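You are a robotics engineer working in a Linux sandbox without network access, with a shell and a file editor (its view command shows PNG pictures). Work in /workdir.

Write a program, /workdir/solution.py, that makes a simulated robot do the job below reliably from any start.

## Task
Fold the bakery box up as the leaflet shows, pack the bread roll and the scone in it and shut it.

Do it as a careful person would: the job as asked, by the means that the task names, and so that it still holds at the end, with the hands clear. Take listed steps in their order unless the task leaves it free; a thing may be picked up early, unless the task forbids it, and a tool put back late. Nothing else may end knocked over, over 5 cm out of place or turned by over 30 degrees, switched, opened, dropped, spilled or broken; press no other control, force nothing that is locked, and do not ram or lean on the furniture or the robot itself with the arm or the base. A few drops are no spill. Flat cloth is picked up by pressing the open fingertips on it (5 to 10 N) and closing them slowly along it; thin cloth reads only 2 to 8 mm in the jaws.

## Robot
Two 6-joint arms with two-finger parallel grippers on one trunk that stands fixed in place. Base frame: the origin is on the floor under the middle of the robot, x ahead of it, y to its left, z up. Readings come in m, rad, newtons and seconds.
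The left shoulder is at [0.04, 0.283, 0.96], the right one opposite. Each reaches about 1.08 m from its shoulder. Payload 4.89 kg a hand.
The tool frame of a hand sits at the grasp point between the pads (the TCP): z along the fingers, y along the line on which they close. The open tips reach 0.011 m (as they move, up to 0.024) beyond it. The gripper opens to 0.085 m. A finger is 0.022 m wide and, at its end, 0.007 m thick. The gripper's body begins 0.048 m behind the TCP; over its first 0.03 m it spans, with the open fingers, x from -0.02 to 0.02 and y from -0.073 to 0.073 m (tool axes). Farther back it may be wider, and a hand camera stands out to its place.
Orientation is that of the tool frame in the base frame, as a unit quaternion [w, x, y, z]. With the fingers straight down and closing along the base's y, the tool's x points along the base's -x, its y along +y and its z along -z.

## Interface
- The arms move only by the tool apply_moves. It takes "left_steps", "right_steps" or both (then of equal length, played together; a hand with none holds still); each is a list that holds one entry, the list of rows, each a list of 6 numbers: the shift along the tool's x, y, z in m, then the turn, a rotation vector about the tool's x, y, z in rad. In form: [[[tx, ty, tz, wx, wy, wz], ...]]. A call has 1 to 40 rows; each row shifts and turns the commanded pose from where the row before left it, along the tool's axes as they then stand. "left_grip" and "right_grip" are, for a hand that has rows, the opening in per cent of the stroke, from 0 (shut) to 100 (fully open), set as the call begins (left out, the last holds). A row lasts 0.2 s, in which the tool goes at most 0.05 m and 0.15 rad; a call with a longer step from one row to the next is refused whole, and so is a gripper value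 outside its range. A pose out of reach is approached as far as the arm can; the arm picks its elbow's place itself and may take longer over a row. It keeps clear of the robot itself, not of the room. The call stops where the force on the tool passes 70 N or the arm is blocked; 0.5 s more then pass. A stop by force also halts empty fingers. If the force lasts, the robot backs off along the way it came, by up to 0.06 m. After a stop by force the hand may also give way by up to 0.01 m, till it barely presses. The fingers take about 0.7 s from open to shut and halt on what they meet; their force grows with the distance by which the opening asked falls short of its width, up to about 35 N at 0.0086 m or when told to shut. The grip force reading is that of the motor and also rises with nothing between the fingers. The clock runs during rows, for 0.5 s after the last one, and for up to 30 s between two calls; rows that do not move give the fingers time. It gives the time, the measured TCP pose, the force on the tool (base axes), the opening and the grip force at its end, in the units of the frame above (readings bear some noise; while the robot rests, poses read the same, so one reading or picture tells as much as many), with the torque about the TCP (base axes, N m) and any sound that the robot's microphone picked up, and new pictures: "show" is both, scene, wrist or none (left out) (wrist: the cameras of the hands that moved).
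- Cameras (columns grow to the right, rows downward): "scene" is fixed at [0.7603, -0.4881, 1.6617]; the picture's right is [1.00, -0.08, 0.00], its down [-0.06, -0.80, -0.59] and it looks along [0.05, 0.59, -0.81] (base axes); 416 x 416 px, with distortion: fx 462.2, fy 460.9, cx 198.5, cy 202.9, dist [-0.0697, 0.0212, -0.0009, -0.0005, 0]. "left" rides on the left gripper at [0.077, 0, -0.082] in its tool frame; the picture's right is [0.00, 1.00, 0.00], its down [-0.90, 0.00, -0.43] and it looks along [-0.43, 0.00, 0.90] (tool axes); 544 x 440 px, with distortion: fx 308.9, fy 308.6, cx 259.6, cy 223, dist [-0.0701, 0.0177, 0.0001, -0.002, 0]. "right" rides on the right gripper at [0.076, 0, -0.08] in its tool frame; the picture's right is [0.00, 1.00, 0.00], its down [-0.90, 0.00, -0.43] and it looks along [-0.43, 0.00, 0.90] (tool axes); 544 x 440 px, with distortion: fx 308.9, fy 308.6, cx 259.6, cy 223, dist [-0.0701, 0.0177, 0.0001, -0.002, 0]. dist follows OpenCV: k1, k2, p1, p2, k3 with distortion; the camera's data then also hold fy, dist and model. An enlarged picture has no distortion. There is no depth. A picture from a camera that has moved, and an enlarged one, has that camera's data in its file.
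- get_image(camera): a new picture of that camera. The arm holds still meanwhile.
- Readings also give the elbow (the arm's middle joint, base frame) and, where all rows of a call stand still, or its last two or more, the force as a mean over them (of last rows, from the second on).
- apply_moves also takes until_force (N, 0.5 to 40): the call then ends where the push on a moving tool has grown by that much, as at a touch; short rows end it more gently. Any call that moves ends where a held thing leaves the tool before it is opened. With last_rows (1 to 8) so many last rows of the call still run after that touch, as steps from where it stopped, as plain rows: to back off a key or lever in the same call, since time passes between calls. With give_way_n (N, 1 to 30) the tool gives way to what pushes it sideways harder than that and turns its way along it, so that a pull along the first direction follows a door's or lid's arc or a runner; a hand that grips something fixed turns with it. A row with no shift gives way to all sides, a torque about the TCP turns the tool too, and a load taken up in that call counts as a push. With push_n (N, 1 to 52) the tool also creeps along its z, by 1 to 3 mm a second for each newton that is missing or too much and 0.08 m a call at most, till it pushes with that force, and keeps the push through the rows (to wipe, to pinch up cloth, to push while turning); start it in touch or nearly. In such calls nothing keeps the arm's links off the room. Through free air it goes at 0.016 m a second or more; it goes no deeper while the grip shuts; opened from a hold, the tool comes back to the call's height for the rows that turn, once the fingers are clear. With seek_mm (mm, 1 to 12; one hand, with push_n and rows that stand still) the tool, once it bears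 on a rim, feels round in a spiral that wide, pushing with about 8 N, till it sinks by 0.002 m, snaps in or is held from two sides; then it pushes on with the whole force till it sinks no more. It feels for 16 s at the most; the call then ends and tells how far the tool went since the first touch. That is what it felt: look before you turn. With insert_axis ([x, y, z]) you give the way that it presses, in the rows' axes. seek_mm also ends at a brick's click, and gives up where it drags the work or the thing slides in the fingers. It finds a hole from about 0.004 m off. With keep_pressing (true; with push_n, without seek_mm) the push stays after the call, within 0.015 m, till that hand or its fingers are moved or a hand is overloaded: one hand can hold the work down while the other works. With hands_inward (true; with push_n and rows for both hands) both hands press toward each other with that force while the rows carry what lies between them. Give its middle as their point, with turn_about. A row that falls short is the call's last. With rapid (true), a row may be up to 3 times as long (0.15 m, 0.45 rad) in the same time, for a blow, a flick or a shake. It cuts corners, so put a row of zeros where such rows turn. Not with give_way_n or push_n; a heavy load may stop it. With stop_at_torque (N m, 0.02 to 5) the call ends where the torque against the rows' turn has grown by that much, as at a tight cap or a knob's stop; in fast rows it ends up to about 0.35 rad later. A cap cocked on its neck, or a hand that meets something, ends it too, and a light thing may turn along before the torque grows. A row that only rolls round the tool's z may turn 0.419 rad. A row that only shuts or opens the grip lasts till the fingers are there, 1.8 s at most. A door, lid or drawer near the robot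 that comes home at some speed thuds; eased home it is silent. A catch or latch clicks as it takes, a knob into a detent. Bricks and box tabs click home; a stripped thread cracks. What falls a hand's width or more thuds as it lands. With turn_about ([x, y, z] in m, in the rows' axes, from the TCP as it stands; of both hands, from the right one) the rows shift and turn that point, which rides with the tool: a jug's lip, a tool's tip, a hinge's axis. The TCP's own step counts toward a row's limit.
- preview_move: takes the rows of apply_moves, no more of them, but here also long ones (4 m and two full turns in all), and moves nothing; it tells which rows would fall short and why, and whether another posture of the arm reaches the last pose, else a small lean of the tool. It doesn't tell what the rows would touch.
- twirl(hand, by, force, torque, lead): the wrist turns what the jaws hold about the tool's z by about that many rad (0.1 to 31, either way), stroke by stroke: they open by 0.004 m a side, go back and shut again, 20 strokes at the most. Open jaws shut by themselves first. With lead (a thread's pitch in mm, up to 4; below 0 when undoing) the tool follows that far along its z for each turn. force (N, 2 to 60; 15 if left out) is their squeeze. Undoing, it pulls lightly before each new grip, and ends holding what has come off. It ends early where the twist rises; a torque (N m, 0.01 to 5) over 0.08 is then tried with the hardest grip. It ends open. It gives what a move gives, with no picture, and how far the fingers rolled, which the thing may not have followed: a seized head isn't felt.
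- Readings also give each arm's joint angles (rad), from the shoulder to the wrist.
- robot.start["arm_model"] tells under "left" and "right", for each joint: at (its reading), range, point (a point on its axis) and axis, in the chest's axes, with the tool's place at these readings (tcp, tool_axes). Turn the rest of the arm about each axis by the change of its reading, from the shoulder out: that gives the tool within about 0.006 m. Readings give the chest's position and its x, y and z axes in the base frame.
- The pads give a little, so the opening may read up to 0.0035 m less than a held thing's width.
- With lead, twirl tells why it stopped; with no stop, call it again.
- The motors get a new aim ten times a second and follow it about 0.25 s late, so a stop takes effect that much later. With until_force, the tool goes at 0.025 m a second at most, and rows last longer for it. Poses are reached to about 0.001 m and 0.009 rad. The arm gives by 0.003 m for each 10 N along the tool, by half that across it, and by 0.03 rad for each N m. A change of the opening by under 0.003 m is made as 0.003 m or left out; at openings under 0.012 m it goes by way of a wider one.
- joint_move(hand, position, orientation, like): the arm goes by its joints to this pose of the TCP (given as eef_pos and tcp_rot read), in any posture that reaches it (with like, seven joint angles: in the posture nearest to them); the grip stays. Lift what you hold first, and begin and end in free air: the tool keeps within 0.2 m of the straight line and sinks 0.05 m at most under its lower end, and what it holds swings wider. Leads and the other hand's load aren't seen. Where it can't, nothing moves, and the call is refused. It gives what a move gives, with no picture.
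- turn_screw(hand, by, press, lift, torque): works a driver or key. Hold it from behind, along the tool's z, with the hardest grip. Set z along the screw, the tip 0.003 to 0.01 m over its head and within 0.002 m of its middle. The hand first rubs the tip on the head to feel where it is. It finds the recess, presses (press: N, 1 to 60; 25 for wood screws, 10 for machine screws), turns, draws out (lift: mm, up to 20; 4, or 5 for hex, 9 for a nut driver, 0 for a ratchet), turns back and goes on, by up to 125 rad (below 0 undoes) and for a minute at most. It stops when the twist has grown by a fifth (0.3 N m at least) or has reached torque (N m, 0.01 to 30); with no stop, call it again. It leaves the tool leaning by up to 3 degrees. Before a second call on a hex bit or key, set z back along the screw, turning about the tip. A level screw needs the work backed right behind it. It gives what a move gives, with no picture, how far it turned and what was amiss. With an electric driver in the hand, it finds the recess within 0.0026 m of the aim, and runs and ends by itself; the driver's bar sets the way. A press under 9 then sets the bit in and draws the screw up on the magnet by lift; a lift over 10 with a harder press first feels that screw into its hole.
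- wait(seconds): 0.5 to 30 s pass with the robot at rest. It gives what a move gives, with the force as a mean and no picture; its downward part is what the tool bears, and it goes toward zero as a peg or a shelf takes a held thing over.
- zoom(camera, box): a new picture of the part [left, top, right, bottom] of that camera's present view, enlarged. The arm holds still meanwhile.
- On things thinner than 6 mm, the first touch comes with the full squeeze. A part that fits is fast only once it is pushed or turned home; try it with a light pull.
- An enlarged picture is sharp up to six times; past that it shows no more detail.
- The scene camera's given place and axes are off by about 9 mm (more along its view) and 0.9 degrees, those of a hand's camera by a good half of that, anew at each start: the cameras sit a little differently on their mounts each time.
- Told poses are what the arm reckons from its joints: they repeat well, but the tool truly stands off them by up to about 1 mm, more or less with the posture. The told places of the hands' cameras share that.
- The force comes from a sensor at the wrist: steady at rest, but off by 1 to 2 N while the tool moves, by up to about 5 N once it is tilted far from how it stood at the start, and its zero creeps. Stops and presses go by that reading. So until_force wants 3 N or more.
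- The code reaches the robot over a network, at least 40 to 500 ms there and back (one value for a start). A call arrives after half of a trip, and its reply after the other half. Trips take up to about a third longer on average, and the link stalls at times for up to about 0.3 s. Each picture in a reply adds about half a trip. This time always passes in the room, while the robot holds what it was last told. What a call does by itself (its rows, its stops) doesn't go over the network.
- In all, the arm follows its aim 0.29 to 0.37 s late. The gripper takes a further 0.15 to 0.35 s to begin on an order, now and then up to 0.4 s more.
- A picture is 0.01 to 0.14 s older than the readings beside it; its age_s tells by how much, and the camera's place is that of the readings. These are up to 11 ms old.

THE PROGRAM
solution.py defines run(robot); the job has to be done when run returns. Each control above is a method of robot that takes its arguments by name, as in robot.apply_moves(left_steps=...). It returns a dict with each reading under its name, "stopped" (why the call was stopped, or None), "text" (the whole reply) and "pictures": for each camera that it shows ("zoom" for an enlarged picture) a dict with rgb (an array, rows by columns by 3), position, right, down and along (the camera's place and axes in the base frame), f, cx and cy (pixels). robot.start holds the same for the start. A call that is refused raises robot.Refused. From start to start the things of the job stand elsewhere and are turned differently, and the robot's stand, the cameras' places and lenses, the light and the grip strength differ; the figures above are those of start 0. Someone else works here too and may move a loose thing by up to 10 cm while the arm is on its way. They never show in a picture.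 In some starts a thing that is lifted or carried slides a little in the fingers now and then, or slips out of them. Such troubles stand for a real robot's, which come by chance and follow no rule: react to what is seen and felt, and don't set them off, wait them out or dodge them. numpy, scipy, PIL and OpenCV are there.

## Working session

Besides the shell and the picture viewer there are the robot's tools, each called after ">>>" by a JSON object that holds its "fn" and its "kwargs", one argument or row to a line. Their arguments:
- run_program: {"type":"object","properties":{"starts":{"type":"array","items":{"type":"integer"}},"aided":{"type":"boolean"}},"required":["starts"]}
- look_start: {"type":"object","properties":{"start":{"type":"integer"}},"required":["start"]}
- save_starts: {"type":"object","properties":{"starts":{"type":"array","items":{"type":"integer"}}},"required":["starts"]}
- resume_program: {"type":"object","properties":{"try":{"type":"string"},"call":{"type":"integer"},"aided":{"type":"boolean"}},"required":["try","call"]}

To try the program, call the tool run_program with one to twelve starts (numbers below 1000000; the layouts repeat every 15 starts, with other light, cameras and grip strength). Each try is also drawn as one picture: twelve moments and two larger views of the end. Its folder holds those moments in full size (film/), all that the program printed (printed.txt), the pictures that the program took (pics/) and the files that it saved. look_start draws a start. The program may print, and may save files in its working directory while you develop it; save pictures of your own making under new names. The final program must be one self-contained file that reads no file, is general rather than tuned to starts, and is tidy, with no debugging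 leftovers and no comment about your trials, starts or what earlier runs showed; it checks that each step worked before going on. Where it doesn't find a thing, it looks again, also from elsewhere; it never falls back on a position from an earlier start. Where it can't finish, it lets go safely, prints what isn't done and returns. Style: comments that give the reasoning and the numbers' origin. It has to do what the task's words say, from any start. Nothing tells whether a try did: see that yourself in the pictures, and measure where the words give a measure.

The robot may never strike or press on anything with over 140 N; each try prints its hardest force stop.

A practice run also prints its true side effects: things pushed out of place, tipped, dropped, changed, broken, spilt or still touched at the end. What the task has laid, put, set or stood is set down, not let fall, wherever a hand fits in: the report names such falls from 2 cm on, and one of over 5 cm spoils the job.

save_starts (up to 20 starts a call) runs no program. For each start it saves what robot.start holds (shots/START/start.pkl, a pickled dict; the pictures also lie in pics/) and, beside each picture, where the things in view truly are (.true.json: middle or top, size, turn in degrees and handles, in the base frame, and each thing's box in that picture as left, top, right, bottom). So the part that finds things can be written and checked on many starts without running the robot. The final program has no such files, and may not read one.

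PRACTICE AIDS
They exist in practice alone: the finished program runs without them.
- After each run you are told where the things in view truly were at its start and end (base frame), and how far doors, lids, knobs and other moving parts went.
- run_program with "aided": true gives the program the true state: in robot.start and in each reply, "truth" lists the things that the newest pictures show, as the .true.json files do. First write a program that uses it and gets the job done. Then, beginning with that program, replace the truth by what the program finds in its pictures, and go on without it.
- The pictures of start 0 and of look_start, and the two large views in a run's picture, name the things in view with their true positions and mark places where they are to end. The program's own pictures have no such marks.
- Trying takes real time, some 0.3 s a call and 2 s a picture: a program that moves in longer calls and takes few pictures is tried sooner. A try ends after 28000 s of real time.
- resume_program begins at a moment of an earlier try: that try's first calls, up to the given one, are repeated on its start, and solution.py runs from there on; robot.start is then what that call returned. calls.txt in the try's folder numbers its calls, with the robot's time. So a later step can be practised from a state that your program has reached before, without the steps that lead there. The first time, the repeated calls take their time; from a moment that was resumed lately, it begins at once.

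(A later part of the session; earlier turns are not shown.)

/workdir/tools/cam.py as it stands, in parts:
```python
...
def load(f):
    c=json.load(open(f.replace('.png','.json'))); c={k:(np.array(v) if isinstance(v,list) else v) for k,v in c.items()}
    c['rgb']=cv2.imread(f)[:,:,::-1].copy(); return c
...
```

View /tmp/a.png

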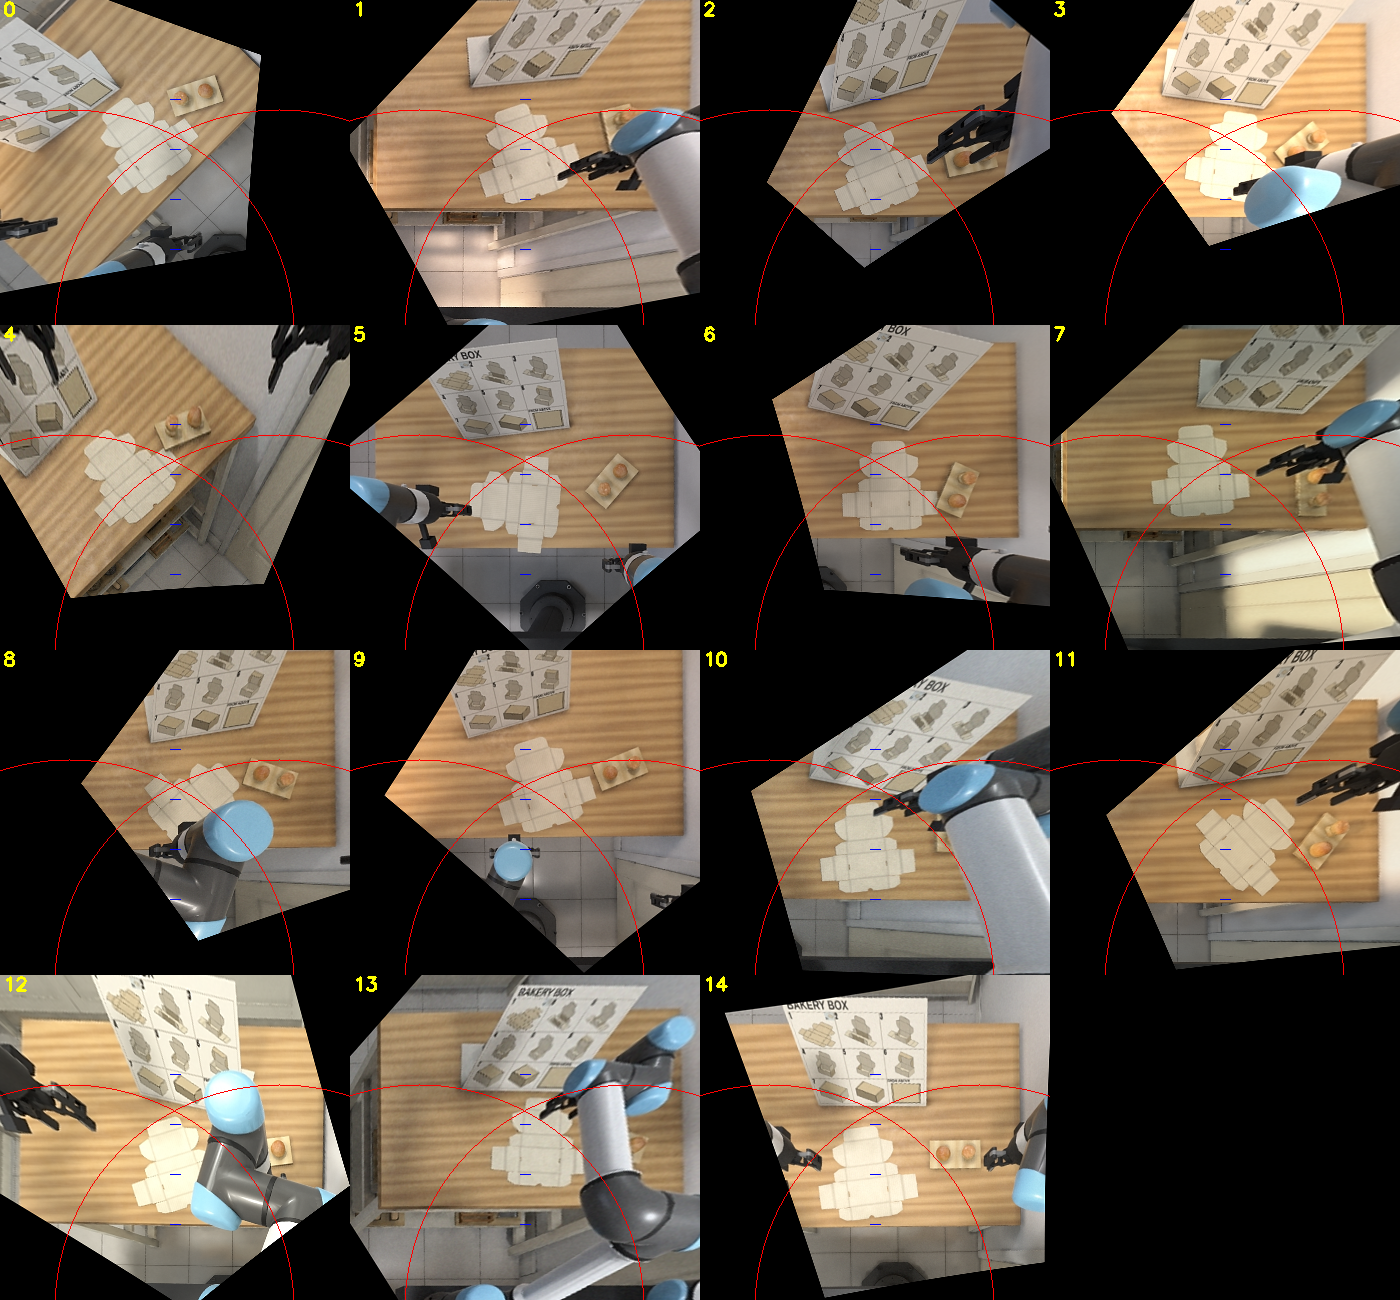

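```bash
cd /workdir; ls; cat dev/lib.py
```

```text
dev
pics
runs
shots
solution.py
start0
tools
import numpy as np, cv2, time
from scipy.spatial.transform import Rotation as Rot
np.set_printoptions(precision=4, suppress=True, linewidth=200)
D = np.pi/180
def unit(v):
    v=np.asarray(v,float); return v/np.linalg.norm(v)
def pose(p,R):
    T=np.eye(4); T[:3,:3]=R; T[:3,3]=p; return T
def rot(axis,deg): return Rot.from_rotvec(unit(axis)*deg*D).as_matrix()
def frame(z,y=None,x=None):
    z=unit(z)
    if y is not None:
        y=np.asarray(y,float); y=unit(y-z*(y@z)); x=np.cross(y,z)
    else:
        x=np.asarray(x,float); x=unit(x-z*(x@z)); y=np.cross(z,x)
    return np.stack([x,y,z],1)
def interp(A,B,t):
    w=Rot.from_matrix(A[:3,:3].T@B[:3,:3]).as_rotvec()
    return pose(A[:3,3]*(1-t)+B[:3,3]*t, A[:3,:3]@Rot.from_rotvec(w*t).as_matrix())
def gap(A,B):
    return np.linalg.norm(A[:3,3]-B[:3,3]), Rot.from_matrix(A[:3,:3].T@B[:3,:3]).magnitude()
def row(A,B):
    M=np.linalg.inv(A)@B
    return [float(v) for v in np.r_[M[:3,3],Rot.from_matrix(M[:3,:3]).as_rotvec()]]
class Bot:
    def __init__(s,robot):
        s.r=robot; s.last=robot.start; s.truth={}
        st=robot.start if 'arm_model' in robot.start else __import__('pickle').load(open('/workdir/shots/14/start.pkl','rb'))
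        s.arm={h:Arm(st,h) for h in ('left','right')}
        s.note(robot.start); s.C={h:s.T(h) for h in ('left','right')}
    def note(s,rep):
        if 'left_eef_pos' in rep: s.last=rep
        t=rep.get('truth')
        if t:
            for th in (t['things'] if isinstance(t,dict) else t): s.truth[th['name']]=th
        return rep
    def T(s,h):
        q=s.last[h+'_tcp_rot']
        return pose(s.last[h+'_eef_pos'],Rot.from_quat([q[1],q[2],q[3],q[0]]).as_matrix())
    def F(s,h): return np.array(s.last[h+'_contact_force'])
    def go(s,left=None,right=None,step=0.04,turn=0.13,lg=None,rg=None,hold=0,free=False,**kw):
        paths={h:(p if isinstance(p,list) else [p]) for h,p in (('left',left),('right',right)) if p is not None}
        n=max(len(p) for p in paths.values())
        if free:
            for h in paths: s.C[h]=s.T(h)
        cur={h:s.C[h] for h in paths}; seq={h:[] for h in paths}
        for i in range(n):
            tg={h:p[min(i,len(p)-1)] for h,p in paths.items()}
            k=1
            for h in paths:
                d,a=gap(cur[h],tg[h]); k=max(k,int(np.ceil(d/step)),int(np.ceil(a/turn)))
            for h in paths:
                seq[h]+=[interp(cur[h],tg[h],(j+1)/k) for j in range(k)]; cur[h]=tg[h]
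        for h in paths: seq[h]+=[cur[h]]*hold
        N=len(seq[h]); i=0
        while i<N:
            a=dict(kw)
            if i+40<N: a.pop('show',None)
            for h in paths:
                P=[s.C[h]]+seq[h][i:i+40]; s.C[h]=P[-1]
                a[h+'_steps']=[[row(P[j],P[j+1]) for j in range(len(P)-1)]]
            if lg is not None: a['left_grip']=lg
            if rg is not None: a['right_grip']=rg
            rep=s.note(s.r.apply_moves(**a)); i+=40
            if rep['stopped']:
                if 'as much as was asked' not in rep['stopped']: print('   stopped:',rep['stopped'])
                for h in paths: s.C[h]=s.T(h)
                break
        for h in paths:
            d,a=gap(s.T(h),s.C[h])
            if (d>0.004 and np.linalg.norm(s.F(h))<4) or a>0.03: print('   OFF',h,round(d,4),round(a,3),[l for l in rep['text'].split(chr(10)) if ': [' not in l and len(l)>40])
        return rep
    def box(s):
        b=s.truth['bakery box']; y=b['yaw']
        return pose([b['centre'][0],b['centre'][1],0.74],rot([0,0,1],y))
    def angles(s):
        return {k[11:]:v['now'] for k,v in s.truth.items() if 'now' in v}
class Arm:
    J=[0,1,3,4,5,6]
    def __init__(s,start,h):
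        m=start['arm_model'][h]; c=np.array(start['chest position'])
        s.at=np.array(m['at'])[s.J]; s.rng=np.array(m['range'])[s.J]
        s.pt=np.array(m['point'])[s.J]+c; s.ax=np.array([unit(a) for a in np.array(m['axis'])[s.J]])
        s.T0=pose(np.array(m['tcp'])+c,frame(m['tool_axes'][2],y=m['tool_axes'][1]))
    def links(s,q):
        M=np.eye(4); out=[]
        Rs=Rot.from_rotvec(s.ax*(q-s.at)[:,None]).as_matrix()
        for R,p in zip(Rs,s.pt):
            M=M@pose(p-R@p,R); out.append(M)
        return out
    def fk(s,q): return s.links(q)[-1]@s.T0
    def ik(s,T,q=None,it=60):
        q=(s.at if q is None else q).copy()
        for _ in range(it):
            L=s.links(q); E=L[-1]@s.T0
            e=np.r_[T[:3,3]-E[:3,3],0.3*Rot.from_matrix(T[:3,:3]@E[:3,:3].T).as_rotvec()]
            if np.linalg.norm(e)<1e-4: break
            a=np.array([M[:3,:3]@x for M,x in zip(L,s.ax)]); p=np.array([M[:3,:3]@x+M[:3,3] for M,x in zip(L,s.pt)])
            Jm=np.r_[np.cross(a,E[:3,3]-p).T,0.3*a.T]
            d=Jm.T@np.linalg.solve(Jm@Jm.T+1e-4*np.eye(6),e)
            q=q+d*min(1,0.3/np.abs(d).max()); q[:5]=np.clip(q[:5],s.rng[:5,0],s.rng[:5,1]); q[5]=(q[5]+np.pi)%(2*np.pi)-np.pi
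        return q,np.linalg.norm(e)

def ext(w): return np.interp(w,[0,17,34,51,68,85],[24.2,24.6,23.4,21,17.2,11.1])
def tip(B,p,R,w=0,at=(0,0,0)):
    """tool pose with the point `at` (mm, tool axes, from the middle of the tips' end) at p (mm, box frame)"""
    return B@pose((np.array(p,float)-R@(np.array(at,float)+[0,0,ext(w)]))/1000,R)
def where(B,T,w=0,at=(0,0,0)):
    return (np.linalg.inv(B)@T@np.r_[(np.array(at,float)+[0,0,ext(w)])/1000,1])[:3]*1000
SH={'front wall':'F','back wall':'B','lid':'lid','tuck flap':'tuck'}
def short(k): return SH.get(k) or ''.join(w[0] for w in k.split())
def report(b,B,tag,h='right',at=(0,0,0),w=0):
    a=b.angles(); bx=b.truth['bakery box']
    c=(np.linalg.inv(B)@np.r_[bx['centre'],1])[:3]*1000
    f=lambda v,n=1:' '.join('%.*f'%(n,x) for x in v)
    print(tag,'p',f(where(B,b.T(h),w,at)),'F',f(B[:3,:3].T@np.array(b.last.get(h+'_mean force',b.F(h)))),'|',' '.join('%s%.0f'%(short(k),v) for k,v in sorted(a.items()) if abs(v)>1),'| box',f(c,0),bx['yaw'],bx['tilt'],flush=True)
def both(b,B,tag,wl=0,wr=0,al=(0,0,0),ar=(0,0,0)):
    a=b.angles(); bx=b.truth['bakery box']
    c=(np.linalg.inv(B)@np.r_[bx['centre'],1])[:3]*1000
    f=lambda v,n=1:' '.join('%.*f'%(n,x) for x in v)
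    s=''
    for h,w,at in (('left',wl,al),('right',wr,ar)):
        s+=' %s %s F %s w%.0f'%(h[0].upper(),f(where(B,b.T(h),w,at)),f(B[:3,:3].T@np.array(b.last.get(h+'_mean force',b.F(h)))),b.last[h+'_gripper_width']*1000)
    print(tag,s,'|',' '.join('%s%.0f'%(short(k),v) for k,v in sorted(a.items()) if abs(v)>1),'| box',f(c,0),bx['yaw'],bx['tilt'],flush=True)
def press(b,h,T,mm=8,force=4):
    """touch down at T (a pose a little below the surface), then preload"""
    b.go(**{h:T},step=0.003,until_force=force,free=True)
    P=b.C[h].copy(); P[2,3]-=mm/1000; b.go(**{h:P},hold=1)
def up(b,h,mm,**kw):
    P=b.T(h); P[2,3]+=mm/1000; return b.go(**{h:P},**kw)

def travel(b,left=None,right=None,**kw):
    """free move; position along a line, wrist roll the way that the joint's range allows"""
    out={}
    for h,T in (('left',left),('right',right)):
        if T is None: continue
        A=b.arm[h]; q0=np.array(b.last[h+'_joint angles'])[Arm.J]; q1,e=A.ik(T,q0)
        if e>1e-3 or abs(q1[5])>3.04: print('   travel: bad ik',h,q1,e)
        T0=b.T(h); n=8
        out[h]=[pose(T0[:3,3]+(T[:3,3]-T0[:3,3])*k/n,A.fk(q0+(q1-q0)*k/n)[:3,:3]) for k in range(1,n)]+[T]
    return b.go(free=True,**out,**kw)
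```

```bash
cd /workdir; cat dev/e6.py; echo ------; cat dev/e7.py; ls runs dev tools; cat tools/cam.py
```

```text
def run(robot):
    b=Bot(robot); B=b.box(); A=(11,0,0)
    Rd=frame([0,0,-1],x=[0,1,0])
    Rh=frame([0,-0.7,-0.7],x=[0,1,1])
    Rh=frame([0,-0.6,-0.8],x=[0,1,0])
    travel(b,left=tip(B,[0,0,130],Rd,85),lg=100)
    b.go(left=tip(B,[0,0,10],Rd,85),free=True,hold=3); both(b,B,'zero',85)
    press(b,'left',tip(B,[0,0,-3],Rd,85),4); both(b,B,'press',85)
    B2=pose([0.402+0.058,0.013,0.74],rot([0,0,1],-91))
    b.go(left=B2@np.linalg.inv(B)@b.C['left'],step=0.005,turn=0.02,hold=3); both(b,B2,'dragged',85)
    up(b,'left',20,show='scene'); B=b.box()
    Rp=frame([0,0.7,-0.7],x=[0,0,1])
    travel(b,left=tip(B,[0,-5,20],Rh,85),right=tip(B,[25,-150,100],Rp,at=A),rg=0)
    press(b,'left',tip(B,[0,-5,0],Rh,85),8)
    arc=lambda a,r=40: tip(B,[25,-51-r*np.cos(a*D),r*np.sin(a*D)],Rp,at=A)
    b.go(right=[tip(B,[25,-125,0],Rp,at=A),tip(B,[25,-100,-25],Rp,at=A)],hold=3,free=True,show='both')
    rep=lambda tag: report(b,B,tag,'right',A)
    rep('zero')
    a0=-25
    for a1 in (0,25,55,75,90,105,120):
        b.go(right=[arc(a) for a in np.linspace(a0,a1,8)],hold=3,step=0.01); rep('at %d'%a1)
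        a0=max(-25,a1-75)
        b.go(right=[arc(a) for a in np.linspace(a1,a0,8)],hold=3,step=0.01); rep('   back')
    b.note(robot.wait(seconds=20)); rep('wait')
    robot.get_image(camera='scene')
------
def run(robot):
    b=Bot(robot); b.note(robot.get_image(camera='scene')); B=b.box(); A=(11,0,0)
    up(b,'left',40); up(b,'left',20,free=True)
    Rh=frame([0.5,0,-0.866],x=[-1,0,0])
    travel(b,left=tip(B,[-160,0,50],Rh,68),lg=80)
    press(b,'left',tip(B,[-160,0,0],Rh,68),8)
    Rp=frame([0,0.34,-0.94],x=[0,1,0])
    arc=lambda a,r=42: tip(B,[25,-51-r*np.cos(a*D),0.75+r*np.sin(a*D)],Rp,at=A)
    b.go(right=arc(40,48),free=True); b.go(right=arc(40,48),free=True,show='scene')
    rep=lambda tag: report(b,B,tag,'right',A)
    rep('zero')
    a0=40
    for a1,t in ((140,0),(140,0),(140,10),(140,30),(140,0),(140,0),(140,0),(140,0),(140,0)):
        b.go(right=[arc(a) for a in np.linspace(a0,a1,10)],hold=3,step=0.01)
        if t: b.note(robot.wait(seconds=t))
        rep('at %d %d'%(a1,t))
        a0=45
        b.go(right=[arc(a) for a in np.linspace(a1,a0,10)],hold=3,step=0.01); rep('   back')
    b.note(robot.wait(seconds=20)); rep('wait')
    b.note(robot.wait(seconds=30)); rep('wait')
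    robot.zoom(camera='scene', box=[35,170,215,350])
dev:
e1.py
e2.py
e3.py
e4.py
e5.py
e6.py
e7.py
lib.py

runs:
002_start0
003_start14
004_start14
005_start14
006_start14
007_start14
008_start14
009_start14
010_start14
011_start14
012_start14
013_start14
014_start14
015_start14
016_start14

tools:
cam.py
mont.py
import numpy as np, cv2, json
def load(f):
    c=json.load(open(f.replace('.png','.json'))); c={k:(np.array(v) if isinstance(v,list) else v) for k,v in c.items()}
    c['rgb']=cv2.imread(f)[:,:,::-1].copy(); return c
def project(c,P):
    d=np.asarray(P,float)-c['position']
    z=d@c['along']; x=d@c['right']/z; y=d@c['down']/z
    if 'dist' in c and c['dist'] is not None:
        k1,k2,p1,p2,k3=c['dist']; r2=x*x+y*y; g=1+k1*r2+k2*r2*r2+k3*r2**3
        x,y=x*g+2*p1*x*y+p2*(r2+2*x*x), y*g+p1*(r2+2*y*y)+2*p2*x*y
    return np.stack([c['f']*x+c['cx'],c.get('fy',c['f'])*y+c['cy']],-1)
def rect(c,ctr,yaw,x0,x1,y0,y1,res,z=0.742):
    X,Y=np.meshgrid(np.arange(x0,x1,res),np.arange(y1,y0,-res))
    a=np.radians(yaw)
    P=np.stack([ctr[0]+X*np.cos(a)-Y*np.sin(a),ctr[1]+X*np.sin(a)+Y*np.cos(a),0*X+z],-1)
    uv=project(c,P).astype(np.float32)
    return cv2.remap(c['rgb'],uv[...,0],uv[...,1],cv2.INTER_CUBIC)
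```

View /workdir/start0/pics/000_scene.png

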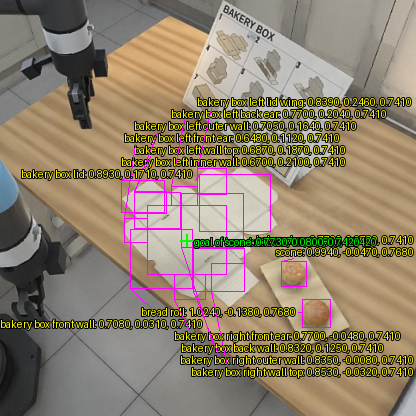

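```bash
cd /workdir; ls pics runs/003_start14/pics runs/004_start14/pics runs/002_start0/pics | head -80; python3 -c "
import pickle
s=pickle.load(open('shots/14/start.pkl','rb'))
print(s.keys())
print(s['arm_model'])
"; cat shots/14/pics/000_scene.true.json | head -c 3500
```

```text
pics:

runs/002_start0/pics:
000_left.json
000_left.png
000_right.json
000_right.png
000_scene.json
000_scene.png
001_zoom.json
001_zoom.png
002_zoom.json
002_zoom.png
003_zoom.json
003_zoom.png
004_zoom.json
004_zoom.png

runs/003_start14/pics:
000_left.json
000_left.png
000_right.json
000_right.png
000_scene.json
000_scene.png
001_zoom.json
001_zoom.png
002_zoom.json
002_zoom.png
003_zoom.json
003_zoom.png
004_zoom.json
004_zoom.png
005_zoom.json
005_zoom.png
006_zoom.json
006_zoom.png
007_zoom.json
007_zoom.png
008_zoom.json
008_zoom.png
009_zoom.json
009_zoom.png
010_zoom.json
010_zoom.png
011_zoom.json
011_zoom.png
012_zoom.json
012_zoom.png
013_zoom.json
013_zoom.png
014_zoom.json
014_zoom.png

runs/004_start14/pics:
000_left.json
000_left.png
000_right.json
000_right.png
000_scene.json
000_scene.png
001_left.json
001_left.png
002_left.json
002_left.png
003_zoom.json
003_zoom.png
004_left.json
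004_left.png
006_zoom.json
006_zoom.png
007_left.json
007_left.png
008_zoom.json
008_zoom.png
032_right.json
032_right.png
035_right.json
035_right.png
036_zoom.json
dict_keys(['stopped', 'text', 'time_s', 'left_eef_pos', 'left_tcp_rot', 'left_contact_force', 'left_ft_torque', 'left_gripper_width', 'left_finger_force', 'left_joint angles', 'left_elbow', 'right_eef_pos', 'right_tcp_rot', 'right_contact_force', 'right_ft_torque', 'right_gripper_width', 'right_finger_force', 'right_joint angles', 'right_elbow', 'chest position', 'chest axes', 'pictures', 'arm_model'])
{'left': {'at': [0.28047, 0.1665, 0.0, 1.73451, 1.90293, 1.5694, 0.28135], 'range': [[-2.96706, 2.96706], [-1.65806, 1.95477], [0.0, 0.0], [0.03491, 2.86234], [-1.15192, 4.76475], [-2.96706, 2.96706], [-3.05433, 3.05433]], 'point': [[0.06, 0.42, 0.0], [0.0218, 0.2874, 0.0], [0.0218, 0.2874, 0.0], [0.1258, 0.3938, 0.4191], [0.4821, 0.2911, 0.292], [0.4469, 0.1691, 0.292], [0.5432, 0.1412, 0.1922]], 'axis': [[0.0, 0.0, -1.0], [0.2768, 0.9609, 0.0], [0.0, 0.0, 0.0], [0.2768, 0.9609, 0.0], [-0.2768, -0.9609, 0.0], [0.9609, -0.2768, 0.0019], [-0.0014, 0.0019, 1.0]], 'slides': [False, False, False, False, False, False, False], 'tcp': [0.5434, 0.1409, 0.0501], 'tool_axes': [[-1.0, -0.0008, -0.0014], [-0.0008, 1.0, -0.0019], [0.0014, -0.0019, -1.0]]}, 'right': {'at': [-0.30718, -0.09512, 0.0, 1.87763, 1.78198, 1.57097, -0.30735], 'range': [[-2.96706, 2.96706], [-1.65806, 1.95477], [0.0, 0.0], [0.03491, 2.86234], [-1.15192, 4.76475], [-2.96706, 2.96706], [-3.05433, 3.05433]], 'point': [[0.06, -0.42, 0.0], [0.1017, -0.2885, 0.0], [0.1017, -0.2885, 0.0], [0.0237, -0.4011, 0.4231], [0.389, -0.517, 0.3407], [0.4274, -0.396, 0.3407], [0.5226, -0.4262, 0.2406]], 'axis': [[0.0, 0.0, 1.0], [0.3024, 0.9532, 0.0], [0.0, 0.0, 0.0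], [0.3024, 0.9532, 0.0], [-0.3024, -0.9532, 0.0], [-0.9532, 0.3024, 0.0006], [-0.0006, 0.0001, -1.0]], 'slides': [False, False, False, False, False, False, False], 'tcp': [0.5225, -0.4262, 0.0986], 'tool_axes': [[-1.0, -0.0001, 0.0006], [-0.0001, 1.0, 0.0001], [-0.0006, 0.0001, -1.0]]}}
{"time_s": 0.0, "things": [{"name": "bakery box", "centre": [0.537, 0.013, 0.741], "size": [0.161, 0.102, 0.002], "yaw": -83.0, "tilt": 0, "foot_top_z": [0.74, 0.742], "box": [87, 219, 158, 264]}, {"name": "bread roll", "centre": [0.679, -0.282, 0.768], "size": [0.057, 0.057, 0.036], "yaw": -90.0, "tilt": 0, "foot_top_z": [0.75, 0.786], "box": [241, 191, 265, 213]}, {"name": "bakery box inside", "top": [0.541, 0.014, 0.742], "size": [0.122, 0.076], "yaw": -83.0}, {"name": "scone", "centre": [0.679, -0.378, 0.768], "size": [0.052, 0.053, 0.037], "yaw": -90.0, "tilt": 0, "foot_top_z": [0.75, 0.787], "box": [282, 195, 305, 218]}, {"name": "bakery box left wall top", "centre": [0.521, 0.149, 0.741], "moves": "turns", "axis": [0.99, 0.12, 0.0], "pivot": [0.521, 0.147, 0.741], "now": -0.0, "shut_open": [90.0, 0.0], "box": [62, 220, 70, 259]}, {"name": "bakery box left outer wall", "centre": [0.524, 0.12, 0.741], "moves": "turns", "axis": [0.99, 0.12, 0.0], "pivot": [0.528, 0.093, 0.741], "now": -0.0, "shut_open": [90.0, 0.0], "box": [64, 218, 92, 261]}, {"name": "bakery box left inner wall", "centre": [0.517, 0.178, 0.741], "handles": [[0.515, 0.197, 0.741]], "moves": "turns", "axis": [0.99, 0.12, 0.0], "pivot": [0.521, 0.152, 0.741], "now": -0.0, "shut_open": [90.0, 0.0], "box": [41, 220, 68, 259]}, {"name": "bakery box left back ear", "centre": [0.601, 0.122, 0.741], "handles": [[0.595, 0.138, 0.741]], "moves": "turns", "axis": [0.99, 0.12, 0.0], "pivot": [0.606, 0.1, 0.741], "now": 0.0, "shut_open":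 [90.0, 0.0], "box": [74, 199, 96, 219]}, {"name": "bakery box left front ear", "centre": [0.45, 0.104, 0.741], "handles": [[0.451, 0.121, 0.741]], "moves": "turns", "axis": [0.99, 0.12, 0.0], "pivot": [0.45, 0.081, 0.741], "now": -0.0, "shut_open": [90.0, 0.0], "box": [66, 261, 87, 283]}, {"name": "bakery box back wall", "centre": [0.615, 0.022, 0.741], "moves": "turns", "axis": [0.12, -0.99, 0.0], "pivot": [0.588, 0.019, 0.741], "now": -0.0, "shut_open": [90.0, 0.0], "box": [93, 199, 159, 222]}, {"name": "bakery box left lid wing", "centre": [0.681, 0.124, 0.741], "handles": [[0.69, 0.143, 0.741]], "moves": "turns", "axis": [0.99, 0.12, 0.0], "pivot": [0.682, 0.104, 0.741], "now": 0.0, "shut_open": [90.0, 0.0], "box": [82, 165, 102, 199]}, {"name": "bakery box front wall", "centre": [0.46, 0.004, 0.741], "moves": "turns", "axis": [-0.12, 0.99, 0.0], "pivot": [0.487, 0.007, 0.741], "now": 0.0, "shut_open": [90.0, 0.0], "box": [84, 261, 154, 286]}, {"name": "bakery box lid", "centre": [0.691, 0.032, 0.741], "moves": "turns", "axis": [0.12, -0.99, 0.0], "pivot": [0.642, 0.026, 0.741], "now": -0.0, "shut_open": [90.0, 0.0], "box": [97, 163, 159, 201]}, {"name": "bakery box right back ear", "centre": [0.625, -0.078, 0.741], "handles": [[0.624, -0.095, 0.741]], "moves": "turns", "axis": [-0.99, -0.12, 0.0], "pivot": [0.625, -0.055, 0.741], "now": 0.0, "shut_open": [90.0, 0.0], "box": [157, 202, 177, 222]}, {"name": "bakery box right outer wall", "centre": [0.55, -0.094, 0.741], "moves": "turns", "axis": [-0.99, -0.12, 0.0], "pivot": [0.547, -0.067, 0.741], "now": -0.0, "shut_open": [90.0, 0.0], "box": [155, 221, 181, 265]}, {"name": "bakery box tuck flap", "centre": [0.764, 0.041, 0.741], "handles": [[0.78, 0.043, 0.741]], "moves": "turns", "axis": [0.12, -0.99, 0.0], "pivot":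 [0.741, 0.038, 0.741], "now": -0.0, "shut_open": [90.0, 0.0], "box": [104, 146, 158, 165]}]}
```

```bash
cd /workdir; python3 tools/mont.py /tmp/m.png 3 runs/002_start0/pics/00[1-4]_zoom.png runs/004_start14/pics/001_left.png runs/004_start14/pics/002_left.png; cat tools/mont.py
```

```text
import sys
from PIL import Image, ImageDraw
out=sys.argv[1]; cols=int(sys.argv[2]); fs=sys.argv[3:]
ims=[Image.open(f).convert('RGB') for f in fs]
w=max(i.size[0] for i in ims); h=max(i.size[1] for i in ims)
W=Image.new('RGB',(w*cols,h*((len(ims)+cols-1)//cols)))
d=ImageDraw.Draw(W)
for i,im in enumerate(ims):
    W.paste(im,(w*(i%cols),h*(i//cols))); d.text((w*(i%cols)+3,h*(i//cols)+3),fs[i].split('/')[-1],fill=(255,0,0))
W.save(out)
```

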